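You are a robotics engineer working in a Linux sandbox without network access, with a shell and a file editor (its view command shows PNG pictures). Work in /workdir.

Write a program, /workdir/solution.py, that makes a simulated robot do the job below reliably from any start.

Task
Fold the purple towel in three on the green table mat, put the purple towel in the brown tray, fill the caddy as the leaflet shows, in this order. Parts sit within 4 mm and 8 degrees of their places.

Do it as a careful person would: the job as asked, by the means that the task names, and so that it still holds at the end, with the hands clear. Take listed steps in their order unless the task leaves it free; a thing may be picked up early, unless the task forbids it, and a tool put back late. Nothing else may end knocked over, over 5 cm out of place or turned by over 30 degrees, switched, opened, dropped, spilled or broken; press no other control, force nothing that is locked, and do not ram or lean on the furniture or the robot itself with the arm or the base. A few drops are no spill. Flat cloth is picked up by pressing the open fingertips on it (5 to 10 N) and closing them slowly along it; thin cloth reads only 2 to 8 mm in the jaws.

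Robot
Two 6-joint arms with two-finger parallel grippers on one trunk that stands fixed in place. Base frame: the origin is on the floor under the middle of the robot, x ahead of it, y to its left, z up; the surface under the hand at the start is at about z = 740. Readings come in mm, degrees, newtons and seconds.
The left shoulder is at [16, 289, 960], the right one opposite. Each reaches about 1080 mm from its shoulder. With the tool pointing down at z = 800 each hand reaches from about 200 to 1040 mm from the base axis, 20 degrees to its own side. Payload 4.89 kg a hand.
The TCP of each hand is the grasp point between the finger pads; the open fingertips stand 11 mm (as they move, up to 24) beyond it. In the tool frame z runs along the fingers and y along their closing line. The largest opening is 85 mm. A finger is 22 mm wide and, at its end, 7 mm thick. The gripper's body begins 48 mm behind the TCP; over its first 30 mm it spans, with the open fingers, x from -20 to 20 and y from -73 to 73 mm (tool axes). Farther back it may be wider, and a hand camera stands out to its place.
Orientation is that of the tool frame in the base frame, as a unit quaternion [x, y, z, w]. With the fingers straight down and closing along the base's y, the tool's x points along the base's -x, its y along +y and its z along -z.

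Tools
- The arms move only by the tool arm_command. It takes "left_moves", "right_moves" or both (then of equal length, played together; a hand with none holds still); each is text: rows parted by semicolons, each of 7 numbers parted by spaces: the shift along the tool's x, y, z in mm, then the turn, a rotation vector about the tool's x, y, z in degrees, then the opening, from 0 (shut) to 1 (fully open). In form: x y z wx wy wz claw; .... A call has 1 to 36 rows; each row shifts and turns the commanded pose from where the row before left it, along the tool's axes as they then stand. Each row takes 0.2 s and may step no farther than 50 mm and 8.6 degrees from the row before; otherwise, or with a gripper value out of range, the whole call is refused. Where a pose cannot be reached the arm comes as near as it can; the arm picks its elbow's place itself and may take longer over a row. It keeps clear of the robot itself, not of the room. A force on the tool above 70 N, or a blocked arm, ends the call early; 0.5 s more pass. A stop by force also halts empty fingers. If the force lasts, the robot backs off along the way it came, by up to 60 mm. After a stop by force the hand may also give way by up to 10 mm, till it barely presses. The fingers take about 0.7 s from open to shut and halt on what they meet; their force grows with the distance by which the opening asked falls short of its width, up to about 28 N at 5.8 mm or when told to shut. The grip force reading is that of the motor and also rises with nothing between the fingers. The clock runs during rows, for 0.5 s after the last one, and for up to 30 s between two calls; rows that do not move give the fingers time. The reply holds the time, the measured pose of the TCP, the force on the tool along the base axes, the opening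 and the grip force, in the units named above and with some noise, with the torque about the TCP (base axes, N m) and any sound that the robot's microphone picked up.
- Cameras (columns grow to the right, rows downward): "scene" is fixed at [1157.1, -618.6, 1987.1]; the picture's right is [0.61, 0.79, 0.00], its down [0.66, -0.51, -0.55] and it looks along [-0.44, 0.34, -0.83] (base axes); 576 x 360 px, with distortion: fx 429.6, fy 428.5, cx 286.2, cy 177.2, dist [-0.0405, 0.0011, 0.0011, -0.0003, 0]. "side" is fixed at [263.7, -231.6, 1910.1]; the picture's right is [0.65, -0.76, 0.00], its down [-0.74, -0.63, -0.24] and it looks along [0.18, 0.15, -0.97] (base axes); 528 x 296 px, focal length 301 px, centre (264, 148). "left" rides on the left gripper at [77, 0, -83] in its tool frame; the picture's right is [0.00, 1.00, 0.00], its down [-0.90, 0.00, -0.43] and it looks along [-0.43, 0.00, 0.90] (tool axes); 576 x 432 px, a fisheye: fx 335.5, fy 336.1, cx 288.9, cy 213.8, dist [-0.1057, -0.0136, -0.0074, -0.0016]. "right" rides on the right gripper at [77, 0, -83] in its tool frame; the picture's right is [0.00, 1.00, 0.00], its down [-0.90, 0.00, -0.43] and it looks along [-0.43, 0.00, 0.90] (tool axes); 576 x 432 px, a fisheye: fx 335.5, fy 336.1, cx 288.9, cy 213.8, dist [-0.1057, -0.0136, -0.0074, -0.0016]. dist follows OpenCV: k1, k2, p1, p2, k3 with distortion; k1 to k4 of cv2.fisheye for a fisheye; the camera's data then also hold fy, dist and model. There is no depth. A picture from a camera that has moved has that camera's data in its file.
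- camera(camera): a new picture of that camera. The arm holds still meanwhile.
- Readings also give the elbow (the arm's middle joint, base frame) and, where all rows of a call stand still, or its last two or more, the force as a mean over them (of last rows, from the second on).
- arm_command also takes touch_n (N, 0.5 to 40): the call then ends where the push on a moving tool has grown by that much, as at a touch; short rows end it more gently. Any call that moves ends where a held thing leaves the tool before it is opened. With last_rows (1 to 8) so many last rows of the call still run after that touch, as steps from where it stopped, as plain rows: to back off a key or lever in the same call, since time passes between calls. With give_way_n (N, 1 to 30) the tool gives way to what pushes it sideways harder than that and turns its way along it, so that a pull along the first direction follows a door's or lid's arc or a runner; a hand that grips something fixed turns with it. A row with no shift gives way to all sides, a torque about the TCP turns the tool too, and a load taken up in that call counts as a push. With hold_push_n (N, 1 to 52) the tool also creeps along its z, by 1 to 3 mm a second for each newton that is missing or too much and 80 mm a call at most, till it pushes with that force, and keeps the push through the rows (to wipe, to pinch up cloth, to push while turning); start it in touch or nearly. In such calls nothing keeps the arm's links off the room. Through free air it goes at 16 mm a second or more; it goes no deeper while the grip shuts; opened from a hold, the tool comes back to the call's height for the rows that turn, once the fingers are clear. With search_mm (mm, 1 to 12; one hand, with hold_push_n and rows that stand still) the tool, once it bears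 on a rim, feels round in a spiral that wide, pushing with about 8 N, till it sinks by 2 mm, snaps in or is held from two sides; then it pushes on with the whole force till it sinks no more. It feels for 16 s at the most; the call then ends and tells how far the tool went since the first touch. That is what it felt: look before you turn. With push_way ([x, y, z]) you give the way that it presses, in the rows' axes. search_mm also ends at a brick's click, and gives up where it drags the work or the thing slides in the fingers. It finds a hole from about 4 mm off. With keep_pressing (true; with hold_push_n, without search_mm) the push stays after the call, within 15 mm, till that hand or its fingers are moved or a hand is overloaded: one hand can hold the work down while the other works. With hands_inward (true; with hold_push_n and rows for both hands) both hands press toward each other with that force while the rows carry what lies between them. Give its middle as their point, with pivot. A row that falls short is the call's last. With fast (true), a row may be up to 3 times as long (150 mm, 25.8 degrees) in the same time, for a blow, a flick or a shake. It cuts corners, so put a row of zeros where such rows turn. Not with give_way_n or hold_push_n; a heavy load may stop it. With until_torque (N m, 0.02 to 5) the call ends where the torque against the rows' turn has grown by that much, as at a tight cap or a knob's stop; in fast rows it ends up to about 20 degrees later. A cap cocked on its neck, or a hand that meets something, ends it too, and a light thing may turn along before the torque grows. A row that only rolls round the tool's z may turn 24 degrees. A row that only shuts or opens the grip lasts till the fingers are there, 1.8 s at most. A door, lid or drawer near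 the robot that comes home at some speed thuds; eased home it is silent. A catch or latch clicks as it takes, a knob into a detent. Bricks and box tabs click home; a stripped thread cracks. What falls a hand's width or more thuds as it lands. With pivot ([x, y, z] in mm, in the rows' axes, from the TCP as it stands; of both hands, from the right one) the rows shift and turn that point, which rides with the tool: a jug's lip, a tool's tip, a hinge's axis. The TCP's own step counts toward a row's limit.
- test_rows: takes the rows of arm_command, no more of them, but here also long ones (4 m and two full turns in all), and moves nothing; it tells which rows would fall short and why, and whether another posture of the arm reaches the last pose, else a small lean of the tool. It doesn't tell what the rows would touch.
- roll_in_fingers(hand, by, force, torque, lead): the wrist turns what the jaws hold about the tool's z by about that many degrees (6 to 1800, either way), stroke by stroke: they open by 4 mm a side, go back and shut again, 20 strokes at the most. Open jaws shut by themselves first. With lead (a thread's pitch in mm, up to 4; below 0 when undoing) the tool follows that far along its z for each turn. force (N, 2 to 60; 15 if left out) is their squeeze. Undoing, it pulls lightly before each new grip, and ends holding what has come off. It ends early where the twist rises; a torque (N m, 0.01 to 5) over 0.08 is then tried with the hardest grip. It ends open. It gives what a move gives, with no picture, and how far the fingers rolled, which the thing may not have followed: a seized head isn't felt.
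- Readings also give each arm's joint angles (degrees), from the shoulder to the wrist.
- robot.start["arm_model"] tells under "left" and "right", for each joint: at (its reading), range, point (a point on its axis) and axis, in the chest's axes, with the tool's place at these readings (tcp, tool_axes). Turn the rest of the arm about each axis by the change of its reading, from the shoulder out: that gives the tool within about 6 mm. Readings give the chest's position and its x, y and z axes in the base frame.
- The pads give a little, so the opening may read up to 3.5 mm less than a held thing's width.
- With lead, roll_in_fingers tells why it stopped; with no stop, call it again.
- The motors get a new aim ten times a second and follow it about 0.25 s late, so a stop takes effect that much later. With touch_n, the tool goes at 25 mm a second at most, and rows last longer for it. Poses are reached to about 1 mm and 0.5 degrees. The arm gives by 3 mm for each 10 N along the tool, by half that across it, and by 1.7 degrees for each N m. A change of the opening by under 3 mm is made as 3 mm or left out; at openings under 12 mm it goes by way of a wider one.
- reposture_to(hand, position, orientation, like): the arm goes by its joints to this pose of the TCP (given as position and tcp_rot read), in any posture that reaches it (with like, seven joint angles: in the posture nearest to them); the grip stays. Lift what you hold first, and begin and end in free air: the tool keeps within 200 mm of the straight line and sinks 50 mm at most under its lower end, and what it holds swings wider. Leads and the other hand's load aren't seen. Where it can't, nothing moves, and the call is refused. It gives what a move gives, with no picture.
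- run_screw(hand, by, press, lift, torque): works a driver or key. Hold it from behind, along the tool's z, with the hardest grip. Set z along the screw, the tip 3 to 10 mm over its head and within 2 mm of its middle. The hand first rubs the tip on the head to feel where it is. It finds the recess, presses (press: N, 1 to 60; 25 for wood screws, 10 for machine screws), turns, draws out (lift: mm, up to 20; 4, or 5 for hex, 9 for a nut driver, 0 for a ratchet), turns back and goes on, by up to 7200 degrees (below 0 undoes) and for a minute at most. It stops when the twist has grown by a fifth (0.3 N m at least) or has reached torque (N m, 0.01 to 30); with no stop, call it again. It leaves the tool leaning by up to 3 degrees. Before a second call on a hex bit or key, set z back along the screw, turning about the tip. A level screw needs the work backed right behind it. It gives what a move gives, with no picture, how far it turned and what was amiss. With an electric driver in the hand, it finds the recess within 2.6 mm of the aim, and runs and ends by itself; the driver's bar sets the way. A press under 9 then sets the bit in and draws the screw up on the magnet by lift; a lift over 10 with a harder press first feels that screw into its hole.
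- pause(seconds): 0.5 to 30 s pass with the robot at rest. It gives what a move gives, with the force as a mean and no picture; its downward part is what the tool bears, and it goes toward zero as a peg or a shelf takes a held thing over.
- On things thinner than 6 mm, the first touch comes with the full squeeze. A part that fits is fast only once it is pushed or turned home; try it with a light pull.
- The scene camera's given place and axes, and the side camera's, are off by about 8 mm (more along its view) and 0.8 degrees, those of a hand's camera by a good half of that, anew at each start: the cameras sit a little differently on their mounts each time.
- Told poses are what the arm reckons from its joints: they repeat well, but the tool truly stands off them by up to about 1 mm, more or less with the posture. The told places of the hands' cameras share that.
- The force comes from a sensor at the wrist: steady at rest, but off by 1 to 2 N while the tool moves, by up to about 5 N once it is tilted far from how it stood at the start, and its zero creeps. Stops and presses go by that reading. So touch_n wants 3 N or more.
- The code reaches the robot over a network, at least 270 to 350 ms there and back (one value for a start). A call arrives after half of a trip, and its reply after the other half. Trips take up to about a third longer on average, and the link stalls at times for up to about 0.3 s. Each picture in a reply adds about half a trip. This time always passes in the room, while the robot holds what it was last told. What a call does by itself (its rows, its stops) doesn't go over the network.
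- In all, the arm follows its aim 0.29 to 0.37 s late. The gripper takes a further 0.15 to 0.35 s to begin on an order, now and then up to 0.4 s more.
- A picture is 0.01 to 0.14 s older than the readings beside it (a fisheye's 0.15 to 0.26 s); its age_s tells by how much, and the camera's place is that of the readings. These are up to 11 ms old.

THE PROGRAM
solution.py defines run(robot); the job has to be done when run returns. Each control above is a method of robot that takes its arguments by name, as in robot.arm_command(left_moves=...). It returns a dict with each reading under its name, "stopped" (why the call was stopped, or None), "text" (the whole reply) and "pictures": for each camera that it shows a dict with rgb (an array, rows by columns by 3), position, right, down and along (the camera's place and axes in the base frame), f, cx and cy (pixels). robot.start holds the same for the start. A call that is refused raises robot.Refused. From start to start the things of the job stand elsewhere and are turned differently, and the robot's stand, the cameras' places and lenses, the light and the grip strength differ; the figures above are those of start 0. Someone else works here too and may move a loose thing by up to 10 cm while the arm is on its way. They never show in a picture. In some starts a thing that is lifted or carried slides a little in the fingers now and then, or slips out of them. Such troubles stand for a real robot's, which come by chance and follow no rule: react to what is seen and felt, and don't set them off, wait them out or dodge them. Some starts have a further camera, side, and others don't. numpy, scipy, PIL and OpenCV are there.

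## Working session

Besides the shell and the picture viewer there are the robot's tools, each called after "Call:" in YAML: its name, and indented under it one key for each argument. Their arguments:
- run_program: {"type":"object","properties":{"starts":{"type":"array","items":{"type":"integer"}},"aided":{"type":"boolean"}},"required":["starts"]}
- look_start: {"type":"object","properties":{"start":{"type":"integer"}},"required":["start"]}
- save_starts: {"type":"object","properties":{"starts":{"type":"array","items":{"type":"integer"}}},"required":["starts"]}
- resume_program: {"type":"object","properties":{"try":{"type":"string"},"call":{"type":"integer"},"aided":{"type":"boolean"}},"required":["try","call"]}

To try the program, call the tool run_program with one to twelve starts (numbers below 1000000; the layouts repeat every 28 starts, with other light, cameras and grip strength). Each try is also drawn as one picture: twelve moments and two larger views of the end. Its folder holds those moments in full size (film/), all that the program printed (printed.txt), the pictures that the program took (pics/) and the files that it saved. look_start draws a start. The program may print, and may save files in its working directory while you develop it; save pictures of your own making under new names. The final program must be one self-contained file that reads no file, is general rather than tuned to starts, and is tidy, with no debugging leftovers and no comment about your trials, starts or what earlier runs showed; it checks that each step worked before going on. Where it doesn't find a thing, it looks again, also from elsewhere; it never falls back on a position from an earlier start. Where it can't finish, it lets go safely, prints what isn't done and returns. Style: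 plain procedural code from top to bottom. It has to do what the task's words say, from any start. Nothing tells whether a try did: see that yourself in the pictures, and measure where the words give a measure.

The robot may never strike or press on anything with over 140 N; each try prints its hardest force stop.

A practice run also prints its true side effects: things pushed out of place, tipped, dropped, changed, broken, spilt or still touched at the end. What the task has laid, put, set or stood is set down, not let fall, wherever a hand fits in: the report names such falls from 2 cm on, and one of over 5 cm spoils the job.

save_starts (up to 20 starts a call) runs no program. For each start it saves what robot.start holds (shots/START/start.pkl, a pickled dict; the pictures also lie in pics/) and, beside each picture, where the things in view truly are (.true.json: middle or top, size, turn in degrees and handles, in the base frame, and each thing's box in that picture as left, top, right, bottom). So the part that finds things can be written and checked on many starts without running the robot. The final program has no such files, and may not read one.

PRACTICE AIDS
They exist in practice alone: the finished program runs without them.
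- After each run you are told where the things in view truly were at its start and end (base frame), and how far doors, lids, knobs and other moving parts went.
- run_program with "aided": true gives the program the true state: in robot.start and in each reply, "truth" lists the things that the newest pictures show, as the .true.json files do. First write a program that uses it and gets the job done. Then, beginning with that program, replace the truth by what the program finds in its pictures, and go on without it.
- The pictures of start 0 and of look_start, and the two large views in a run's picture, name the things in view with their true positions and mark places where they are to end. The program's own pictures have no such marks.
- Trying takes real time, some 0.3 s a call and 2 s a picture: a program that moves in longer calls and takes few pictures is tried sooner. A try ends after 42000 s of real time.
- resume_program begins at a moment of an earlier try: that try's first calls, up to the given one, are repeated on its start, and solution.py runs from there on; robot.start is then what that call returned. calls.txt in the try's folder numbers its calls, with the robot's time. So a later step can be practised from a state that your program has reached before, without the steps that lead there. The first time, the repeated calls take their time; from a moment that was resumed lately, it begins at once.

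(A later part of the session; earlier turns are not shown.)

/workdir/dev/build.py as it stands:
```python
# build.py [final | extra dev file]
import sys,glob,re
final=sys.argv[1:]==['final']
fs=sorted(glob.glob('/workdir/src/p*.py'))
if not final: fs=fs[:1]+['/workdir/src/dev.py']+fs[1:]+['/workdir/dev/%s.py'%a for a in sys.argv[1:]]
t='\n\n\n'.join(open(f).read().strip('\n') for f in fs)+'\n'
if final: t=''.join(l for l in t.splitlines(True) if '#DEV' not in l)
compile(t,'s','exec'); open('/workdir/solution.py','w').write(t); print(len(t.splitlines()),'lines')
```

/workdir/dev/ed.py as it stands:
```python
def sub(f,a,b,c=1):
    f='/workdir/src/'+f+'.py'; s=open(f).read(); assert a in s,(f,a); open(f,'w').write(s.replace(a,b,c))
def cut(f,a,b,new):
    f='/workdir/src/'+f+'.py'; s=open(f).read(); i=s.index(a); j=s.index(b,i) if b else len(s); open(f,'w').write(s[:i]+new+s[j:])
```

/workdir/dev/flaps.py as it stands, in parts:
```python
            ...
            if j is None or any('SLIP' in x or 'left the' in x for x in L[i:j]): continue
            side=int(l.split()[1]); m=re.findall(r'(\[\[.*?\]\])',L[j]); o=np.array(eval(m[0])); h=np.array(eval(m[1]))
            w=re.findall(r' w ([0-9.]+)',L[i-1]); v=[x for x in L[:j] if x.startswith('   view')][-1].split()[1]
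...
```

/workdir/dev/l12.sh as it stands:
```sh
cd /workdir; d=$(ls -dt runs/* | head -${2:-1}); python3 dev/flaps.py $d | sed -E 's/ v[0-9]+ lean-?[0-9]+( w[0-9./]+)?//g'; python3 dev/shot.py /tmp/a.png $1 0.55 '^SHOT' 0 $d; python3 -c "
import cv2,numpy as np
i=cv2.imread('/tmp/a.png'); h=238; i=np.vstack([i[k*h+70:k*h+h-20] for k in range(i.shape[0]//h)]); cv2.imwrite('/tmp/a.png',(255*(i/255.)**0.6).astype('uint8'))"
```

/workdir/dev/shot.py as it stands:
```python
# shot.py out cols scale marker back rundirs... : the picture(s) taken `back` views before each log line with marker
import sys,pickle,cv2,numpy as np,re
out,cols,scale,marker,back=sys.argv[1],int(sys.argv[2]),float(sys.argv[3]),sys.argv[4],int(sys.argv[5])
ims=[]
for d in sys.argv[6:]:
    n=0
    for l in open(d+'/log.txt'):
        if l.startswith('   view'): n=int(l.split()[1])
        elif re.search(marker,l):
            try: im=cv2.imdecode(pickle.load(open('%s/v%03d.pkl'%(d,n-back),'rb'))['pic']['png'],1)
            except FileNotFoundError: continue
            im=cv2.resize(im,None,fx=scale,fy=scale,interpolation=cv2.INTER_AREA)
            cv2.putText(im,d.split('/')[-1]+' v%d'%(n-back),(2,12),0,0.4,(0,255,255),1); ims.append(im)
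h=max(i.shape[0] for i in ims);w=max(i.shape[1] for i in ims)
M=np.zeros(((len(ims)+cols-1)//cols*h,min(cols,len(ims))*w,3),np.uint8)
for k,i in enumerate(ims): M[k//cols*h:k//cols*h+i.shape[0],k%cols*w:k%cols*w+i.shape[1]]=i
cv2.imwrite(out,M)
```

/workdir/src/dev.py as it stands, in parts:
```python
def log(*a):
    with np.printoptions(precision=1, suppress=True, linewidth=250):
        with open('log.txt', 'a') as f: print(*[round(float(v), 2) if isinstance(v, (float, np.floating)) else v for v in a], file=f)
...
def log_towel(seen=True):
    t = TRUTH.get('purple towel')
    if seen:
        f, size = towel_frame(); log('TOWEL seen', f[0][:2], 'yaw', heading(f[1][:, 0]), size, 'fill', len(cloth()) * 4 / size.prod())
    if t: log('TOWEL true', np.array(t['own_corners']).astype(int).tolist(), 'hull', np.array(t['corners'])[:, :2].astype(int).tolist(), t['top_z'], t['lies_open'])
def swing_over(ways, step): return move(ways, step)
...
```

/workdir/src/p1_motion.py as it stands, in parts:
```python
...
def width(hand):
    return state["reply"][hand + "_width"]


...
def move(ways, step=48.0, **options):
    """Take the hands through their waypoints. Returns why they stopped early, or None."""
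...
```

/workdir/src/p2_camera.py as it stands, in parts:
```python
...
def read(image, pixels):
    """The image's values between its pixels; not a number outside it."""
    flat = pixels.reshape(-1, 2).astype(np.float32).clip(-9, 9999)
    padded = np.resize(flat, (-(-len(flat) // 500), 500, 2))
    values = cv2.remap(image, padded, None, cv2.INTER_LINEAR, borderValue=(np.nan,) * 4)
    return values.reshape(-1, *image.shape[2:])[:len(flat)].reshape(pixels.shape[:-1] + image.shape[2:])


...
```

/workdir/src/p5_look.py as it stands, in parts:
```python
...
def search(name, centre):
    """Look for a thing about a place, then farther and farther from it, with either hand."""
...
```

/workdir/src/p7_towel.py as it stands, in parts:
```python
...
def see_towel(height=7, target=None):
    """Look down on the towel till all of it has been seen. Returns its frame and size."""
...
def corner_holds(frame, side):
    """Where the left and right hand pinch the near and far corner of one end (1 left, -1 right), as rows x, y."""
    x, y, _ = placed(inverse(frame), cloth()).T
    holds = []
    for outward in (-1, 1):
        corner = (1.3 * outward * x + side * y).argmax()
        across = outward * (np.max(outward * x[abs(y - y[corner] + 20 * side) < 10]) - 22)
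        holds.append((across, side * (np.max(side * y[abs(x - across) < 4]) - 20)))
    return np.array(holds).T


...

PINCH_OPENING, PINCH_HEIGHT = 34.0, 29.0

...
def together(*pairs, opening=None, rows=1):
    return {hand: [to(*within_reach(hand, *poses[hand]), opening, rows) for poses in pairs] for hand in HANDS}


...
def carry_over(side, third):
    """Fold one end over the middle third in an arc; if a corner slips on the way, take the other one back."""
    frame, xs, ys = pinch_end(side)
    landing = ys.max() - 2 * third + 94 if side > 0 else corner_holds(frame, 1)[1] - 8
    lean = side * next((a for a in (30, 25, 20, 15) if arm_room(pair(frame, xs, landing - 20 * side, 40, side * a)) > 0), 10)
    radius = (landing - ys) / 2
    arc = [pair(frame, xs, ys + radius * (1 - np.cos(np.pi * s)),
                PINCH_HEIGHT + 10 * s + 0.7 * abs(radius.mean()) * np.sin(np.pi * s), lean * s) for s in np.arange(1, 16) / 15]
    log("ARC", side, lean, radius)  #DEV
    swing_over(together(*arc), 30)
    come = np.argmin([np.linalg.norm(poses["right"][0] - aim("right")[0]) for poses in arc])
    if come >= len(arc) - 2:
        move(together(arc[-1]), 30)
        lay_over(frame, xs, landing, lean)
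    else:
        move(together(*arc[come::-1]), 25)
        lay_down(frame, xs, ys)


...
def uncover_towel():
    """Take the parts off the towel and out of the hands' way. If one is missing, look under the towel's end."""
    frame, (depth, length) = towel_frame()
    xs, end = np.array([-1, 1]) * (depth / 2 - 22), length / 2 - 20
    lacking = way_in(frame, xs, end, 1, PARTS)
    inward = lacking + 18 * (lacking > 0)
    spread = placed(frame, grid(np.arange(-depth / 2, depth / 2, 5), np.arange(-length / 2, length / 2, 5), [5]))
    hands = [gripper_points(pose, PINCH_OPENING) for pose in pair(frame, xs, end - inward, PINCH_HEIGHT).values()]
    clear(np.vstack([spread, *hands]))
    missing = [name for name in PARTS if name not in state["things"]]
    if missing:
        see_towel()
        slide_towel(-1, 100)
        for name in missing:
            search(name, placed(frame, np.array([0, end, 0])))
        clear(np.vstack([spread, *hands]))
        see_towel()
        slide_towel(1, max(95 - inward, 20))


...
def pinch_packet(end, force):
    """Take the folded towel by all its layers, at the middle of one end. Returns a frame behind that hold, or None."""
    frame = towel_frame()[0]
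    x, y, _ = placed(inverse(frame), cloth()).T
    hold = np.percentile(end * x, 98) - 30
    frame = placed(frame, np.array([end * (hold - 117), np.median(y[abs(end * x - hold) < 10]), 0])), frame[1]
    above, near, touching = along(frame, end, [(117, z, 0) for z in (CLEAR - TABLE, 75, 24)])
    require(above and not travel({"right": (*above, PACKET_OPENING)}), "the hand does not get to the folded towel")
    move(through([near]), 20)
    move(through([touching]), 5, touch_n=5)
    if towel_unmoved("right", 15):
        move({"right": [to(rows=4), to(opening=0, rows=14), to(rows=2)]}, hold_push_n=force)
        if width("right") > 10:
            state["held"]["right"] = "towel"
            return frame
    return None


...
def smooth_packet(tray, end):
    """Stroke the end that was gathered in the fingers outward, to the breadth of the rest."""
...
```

Call:
run_program:
  starts: [27,17,16]
  aided: true

```text
start 27: the program ran to its end; ended at 1269 s after 435 calls; force stops 0; side effects: none; picture: runs/058_start27/film.png
truly, at the start (base frame, mm): purple towel middle [405.0, -109.0, 743.0], its own corners [[249.0, -333.0, 744.0], [547.0, -336.0, 743.0], [555.0, 106.0, 745.0], [257.0, 109.0, 743.0]], 100% lying open; green table mat top [405.0, -110.0, 740.0], turned -90.0 degrees; tray top [401.0, -477.0, 745.0], turned -89.0 degrees; white soap caddy middle [490.0, 191.0, 759.0], turned -141.0 degrees; slatted drainer middle [256.0, 280.0, 756.0], turned -122.0 degrees; pink soap middle [341.0, 240.0, 757.0], turned 100.0 degrees; small orange bottle middle [329.0, 89.0, 781.0], turned 148.0 degrees; small green bottle middle [361.0, 162.0, 784.0], turned -72.0 degrees; small blue bottle middle [350.0, 297.0, 784.0], turned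 -90.0 degrees; leaflet middle [761.0, 71.0, 873.0], turned -72.0 degrees; green linen box middle [547.0, 424.0, 775.0], turned -88.0 degrees; caddy board middle [390.0, 235.0, 744.0], turned -90.0 degrees; brown tray middle [401.0, -477.0, 754.0], turned -89.0 degrees; teal t-shirt middle [740.0, -613.0, 770.0], its own corners (two of the hem, then the upper outer ends) [[686.0, -629.0, 741.0], [698.0, -567.0, 741.0], [722.0, -517.0, 741.0], [785.0, -631.0, 741.0]], the middle of its top edge [728.0, -562.0, 773.0], 21% lying open
truly, at the end (base frame, mm): purple towel middle [410.0, -145.0, 744.0], its own corners [[252.0, -358.0, 763.0], [546.0, -356.0, 772.0], [561.0, 66.0, 743.0], [265.0, 72.0, 743.0]], 100% lying open; green table mat top [405.0, -110.0, 740.0], turned -90.0 degrees; tray top [401.0, -477.0, 745.0], turned -89.0 degrees; white soap caddy middle [490.0, 191.0, 759.0], turned -141.0 degrees; slatted drainer middle [256.0, 280.0, 756.0], turned -122.0 degrees; pink soap middle [341.0, 240.0, 757.0], turned 100.0 degrees; small orange bottle middle [288.0, 170.0, 784.0], turned 162.0 degrees; small green bottle middle [361.0, 162.0, 784.0], turned -72.0 degrees; small blue bottle middle [350.0, 297.0, 784.0], turned -90.0 degrees; brown tray middle [401.0, -477.0, 754.0], turned -89.0 degrees; green linen box middle [547.0, 424.0, 775.0], turned -88.0 degrees; caddy board middle [390.0, 235.0, 744.0], turned -90.0 degrees; teal t-shirt middle [740.0, -613.0, 770.0], its own corners (two of the hem, then the upper outer ends) [[686.0, -629.0, 741.0], [698.0, -567.0, 741.0], [722.0, -517.0, 741.0], [785.0, -631.0, 741.0]], the middle of its top edge [728.0, -562.0, 773.0], 21% lying open; banded pack of pillowcases middle [328.0, -886.0, 967.0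], turned 179.0 degrees; banded pack of pillowcases middle [328.0, -886.0, 932.0], turned -178.0 degrees
Done: the towel lies folded in the tray and the caddy is filled.

start 17: the program ran to its end; ended at 1034 s after 381 calls; force stops 0; side effects: none; picture: runs/058_start17/film.png
truly, at the start (base frame, mm): purple towel middle [555.0, -59.0, 743.0], its own corners [[399.0, -283.0, 744.0], [697.0, -285.0, 746.0], [705.0, 156.0, 745.0], [406.0, 159.0, 743.0]], 100% lying open; green table mat top [555.0, -60.0, 740.0], turned -90.0 degrees; tray top [552.0, -415.0, 745.0], turned -86.0 degrees; white soap caddy middle [667.0, 256.0, 759.0], turned -71.0 degrees; slatted drainer middle [388.0, 290.0, 756.0], turned -68.0 degrees; pink soap middle [455.0, 130.0, 755.0], turned -31.0 degrees; small orange bottle middle [495.0, 301.0, 784.0], turned -54.0 degrees; small green bottle middle [550.0, 154.0, 781.0], turned -134.0 degrees; small blue bottle middle [529.0, 417.0, 753.0], turned -179.0 degrees; caddy board middle [540.0, 285.0, 744.0], turned -90.0 degrees; green linen box middle [711.0, 466.0, 775.0], turned -91.0 degrees; brown tray middle [552.0, -415.0, 754.0], turned -86.0 degrees
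truly, at the end (base frame, mm): purple towel middle [560.0, -92.0, 744.0], its own corners [[400.0, -304.0, 761.0], [692.0, -288.0, 785.0], [712.0, 119.0, 743.0], [415.0, 125.0, 743.0]], 99% lying open; green table mat top [555.0, -60.0, 740.0], turned -90.0 degrees; tray top [552.0, -415.0, 745.0], turned -86.0 degrees; white soap caddy middle [667.0, 256.0, 759.0], turned -71.0 degrees; slatted drainer middle [388.0, 290.0, 756.0], turned -68.0 degrees; pink soap middle [436.0, 428.0, 749.0], turned -30.0 degrees; small orange bottle middle [495.0, 301.0, 784.0], turned -54.0 degrees; small green bottle middle [553.0, 220.0, 784.0], turned -133.0 degrees; small blue bottle middle [529.0, 417.0, 753.0], turned -179.0 degrees; brown tray middle [552.0, -415.0, 754.0], turned -86.0 degrees; caddy board middle [540.0, 285.0, 744.0], turned -90.0 degrees; green linen box middle [711.0, 466.0, 775.0], turned -91.0 degrees; banded pack of pillowcases middle [478.0, -836.0, 967.0], turned 179.0 degrees; banded pack of pillowcases middle [478.0, -836.0, 932.0], turned -178.0 degrees; banded pack of pillowcases middle [477.0, -836.0, 897.0], turned -178.0 degrees
Done: the towel lies folded in the tray and the caddy is filled.

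start 16: the program ran to its end; ended at 1427 s after 483 calls; force stops 0; side effects: none; picture: runs/058_start16/film.png
truly, at the start (base frame, mm): purple towel middle [555.0, -109.0, 743.0], its own corners [[399.0, -333.0, 744.0], [697.0, -336.0, 743.0], [705.0, 106.0, 745.0], [407.0, 109.0, 742.0]], 100% lying open; green table mat top [555.0, -110.0, 740.0], turned -90.0 degrees; tray top [540.0, -508.0, 745.0], turned -94.0 degrees; white soap caddy middle [647.0, 152.0, 759.0], turned -85.0 degrees; slatted drainer middle [405.0, 286.0, 756.0], turned 102.0 degrees; pink soap middle [422.0, 180.0, 757.0], turned 0.0 degrees; small orange bottle middle [540.0, 152.0, 784.0], turned -107.0 degrees; small green bottle middle [413.0, 98.0, 781.0], turned 20.0 degrees; small blue bottle middle [604.0, 263.0, 784.0], turned -64.0 degrees; green linen box middle [634.0, 424.0, 775.0], turned -87.0 degrees; caddy board middle [540.0, 235.0, 744.0], turned -90.0 degrees; brown tray middle [540.0, -508.0, 754.0], turned -94.0 degrees; leaflet middle [912.0, 57.0, 873.0], turned -90.0 degrees
truly, at the end (base frame, mm): purple towel middle [564.0, -139.0, 743.0], its own corners [[401.0, -351.0, 743.0], [691.0, -368.0, 743.0], [723.0, 65.0, 743.0], [428.0, 84.0, 743.0]], 100% lying open; green table mat top [555.0, -110.0, 740.0], turned -90.0 degrees; tray top [540.0, -508.0, 745.0], turned -94.0 degrees; white soap caddy middle [647.0, 152.0, 759.0], turned -85.0 degrees; slatted drainer middle [405.0, 286.0, 756.0], turned 102.0 degrees; pink soap middle [422.0, 180.0, 757.0], turned 0.0 degrees; small orange bottle middle [540.0, 152.0, 784.0], turned -107.0 degrees; small green bottle middle [515.0, 223.0, 784.0], turned 29.0 degrees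; small blue bottle middle [604.0, 263.0, 784.0], turned -64.0 degrees; brown tray middle [540.0, -508.0, 754.0], turned -94.0 degrees; green linen box middle [634.0, 424.0, 775.0], turned -87.0 degrees; caddy board middle [540.0, 235.0, 744.0], turned -90.0 degrees; banded pack of pillowcases middle [478.0, -886.0, 967.0], turned 179.0 degrees; banded pack of pillowcases middle [478.0, -886.0, 932.0], turned -178.0 degrees; banded pack of pillowcases middle [478.0, -886.0, 897.0], turned -178.0 degrees
Done: the towel lies folded in the tray and the caddy is filled.
```

```bash
bash /workdir/dev/l12.sh 8 3; cd /workdir; python3 -c "
import cv2
i=cv2.imread('/tmp/a.png'); cv2.imwrite('/tmp/a.png',cv2.resize(i,None,fx=.75,fy=.75,interpolation=cv2.INTER_AREA))"
```

```text
058_start16 
A p p p p p p p SLIPPED 
B p p flap [117 124] loss [29 20] 
C p p flap [75 94] loss [94 51] 
D p p p p SLIPPED 
A p p p p p p p p SLIPPED 
B p flap [118 122] loss [26 24] 
C p flap [125 121] loss [32 24] 
D p p flap [64 66] loss [98 92]
058_start27 
A p p p p p p p SLIPPED 
B p SLIPPED 
C p SLIPPED flap [49 48] loss [123 134] 
D p flap [67 65] loss [ 95 106] SLIPPED 
A p p p SLIPPED p SLIPPED 
B p SLIPPED 
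C p flap [51 43] loss [133 131] 
D p flap [71 71] loss [95 96]
058_start17 
A p p SLIPPED 
B p flap [118 118] loss [15 46] 
C p SLIPPED 
D p p flap [70 67] loss [ 94 104] 
A p SLIPPED 
B p flap [119 119] loss [24 44] 
C p p flap [37 49] loss [117 129] 
D p flap [66 67] loss [ 85 103]
```

View /tmp/a.png

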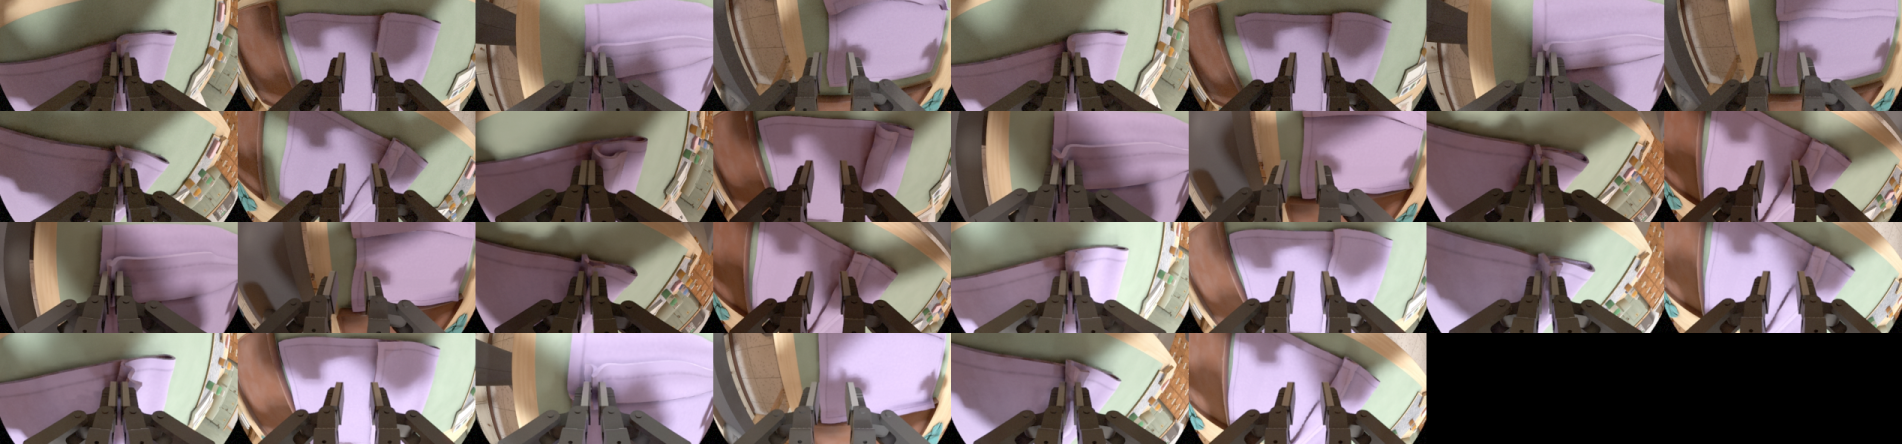

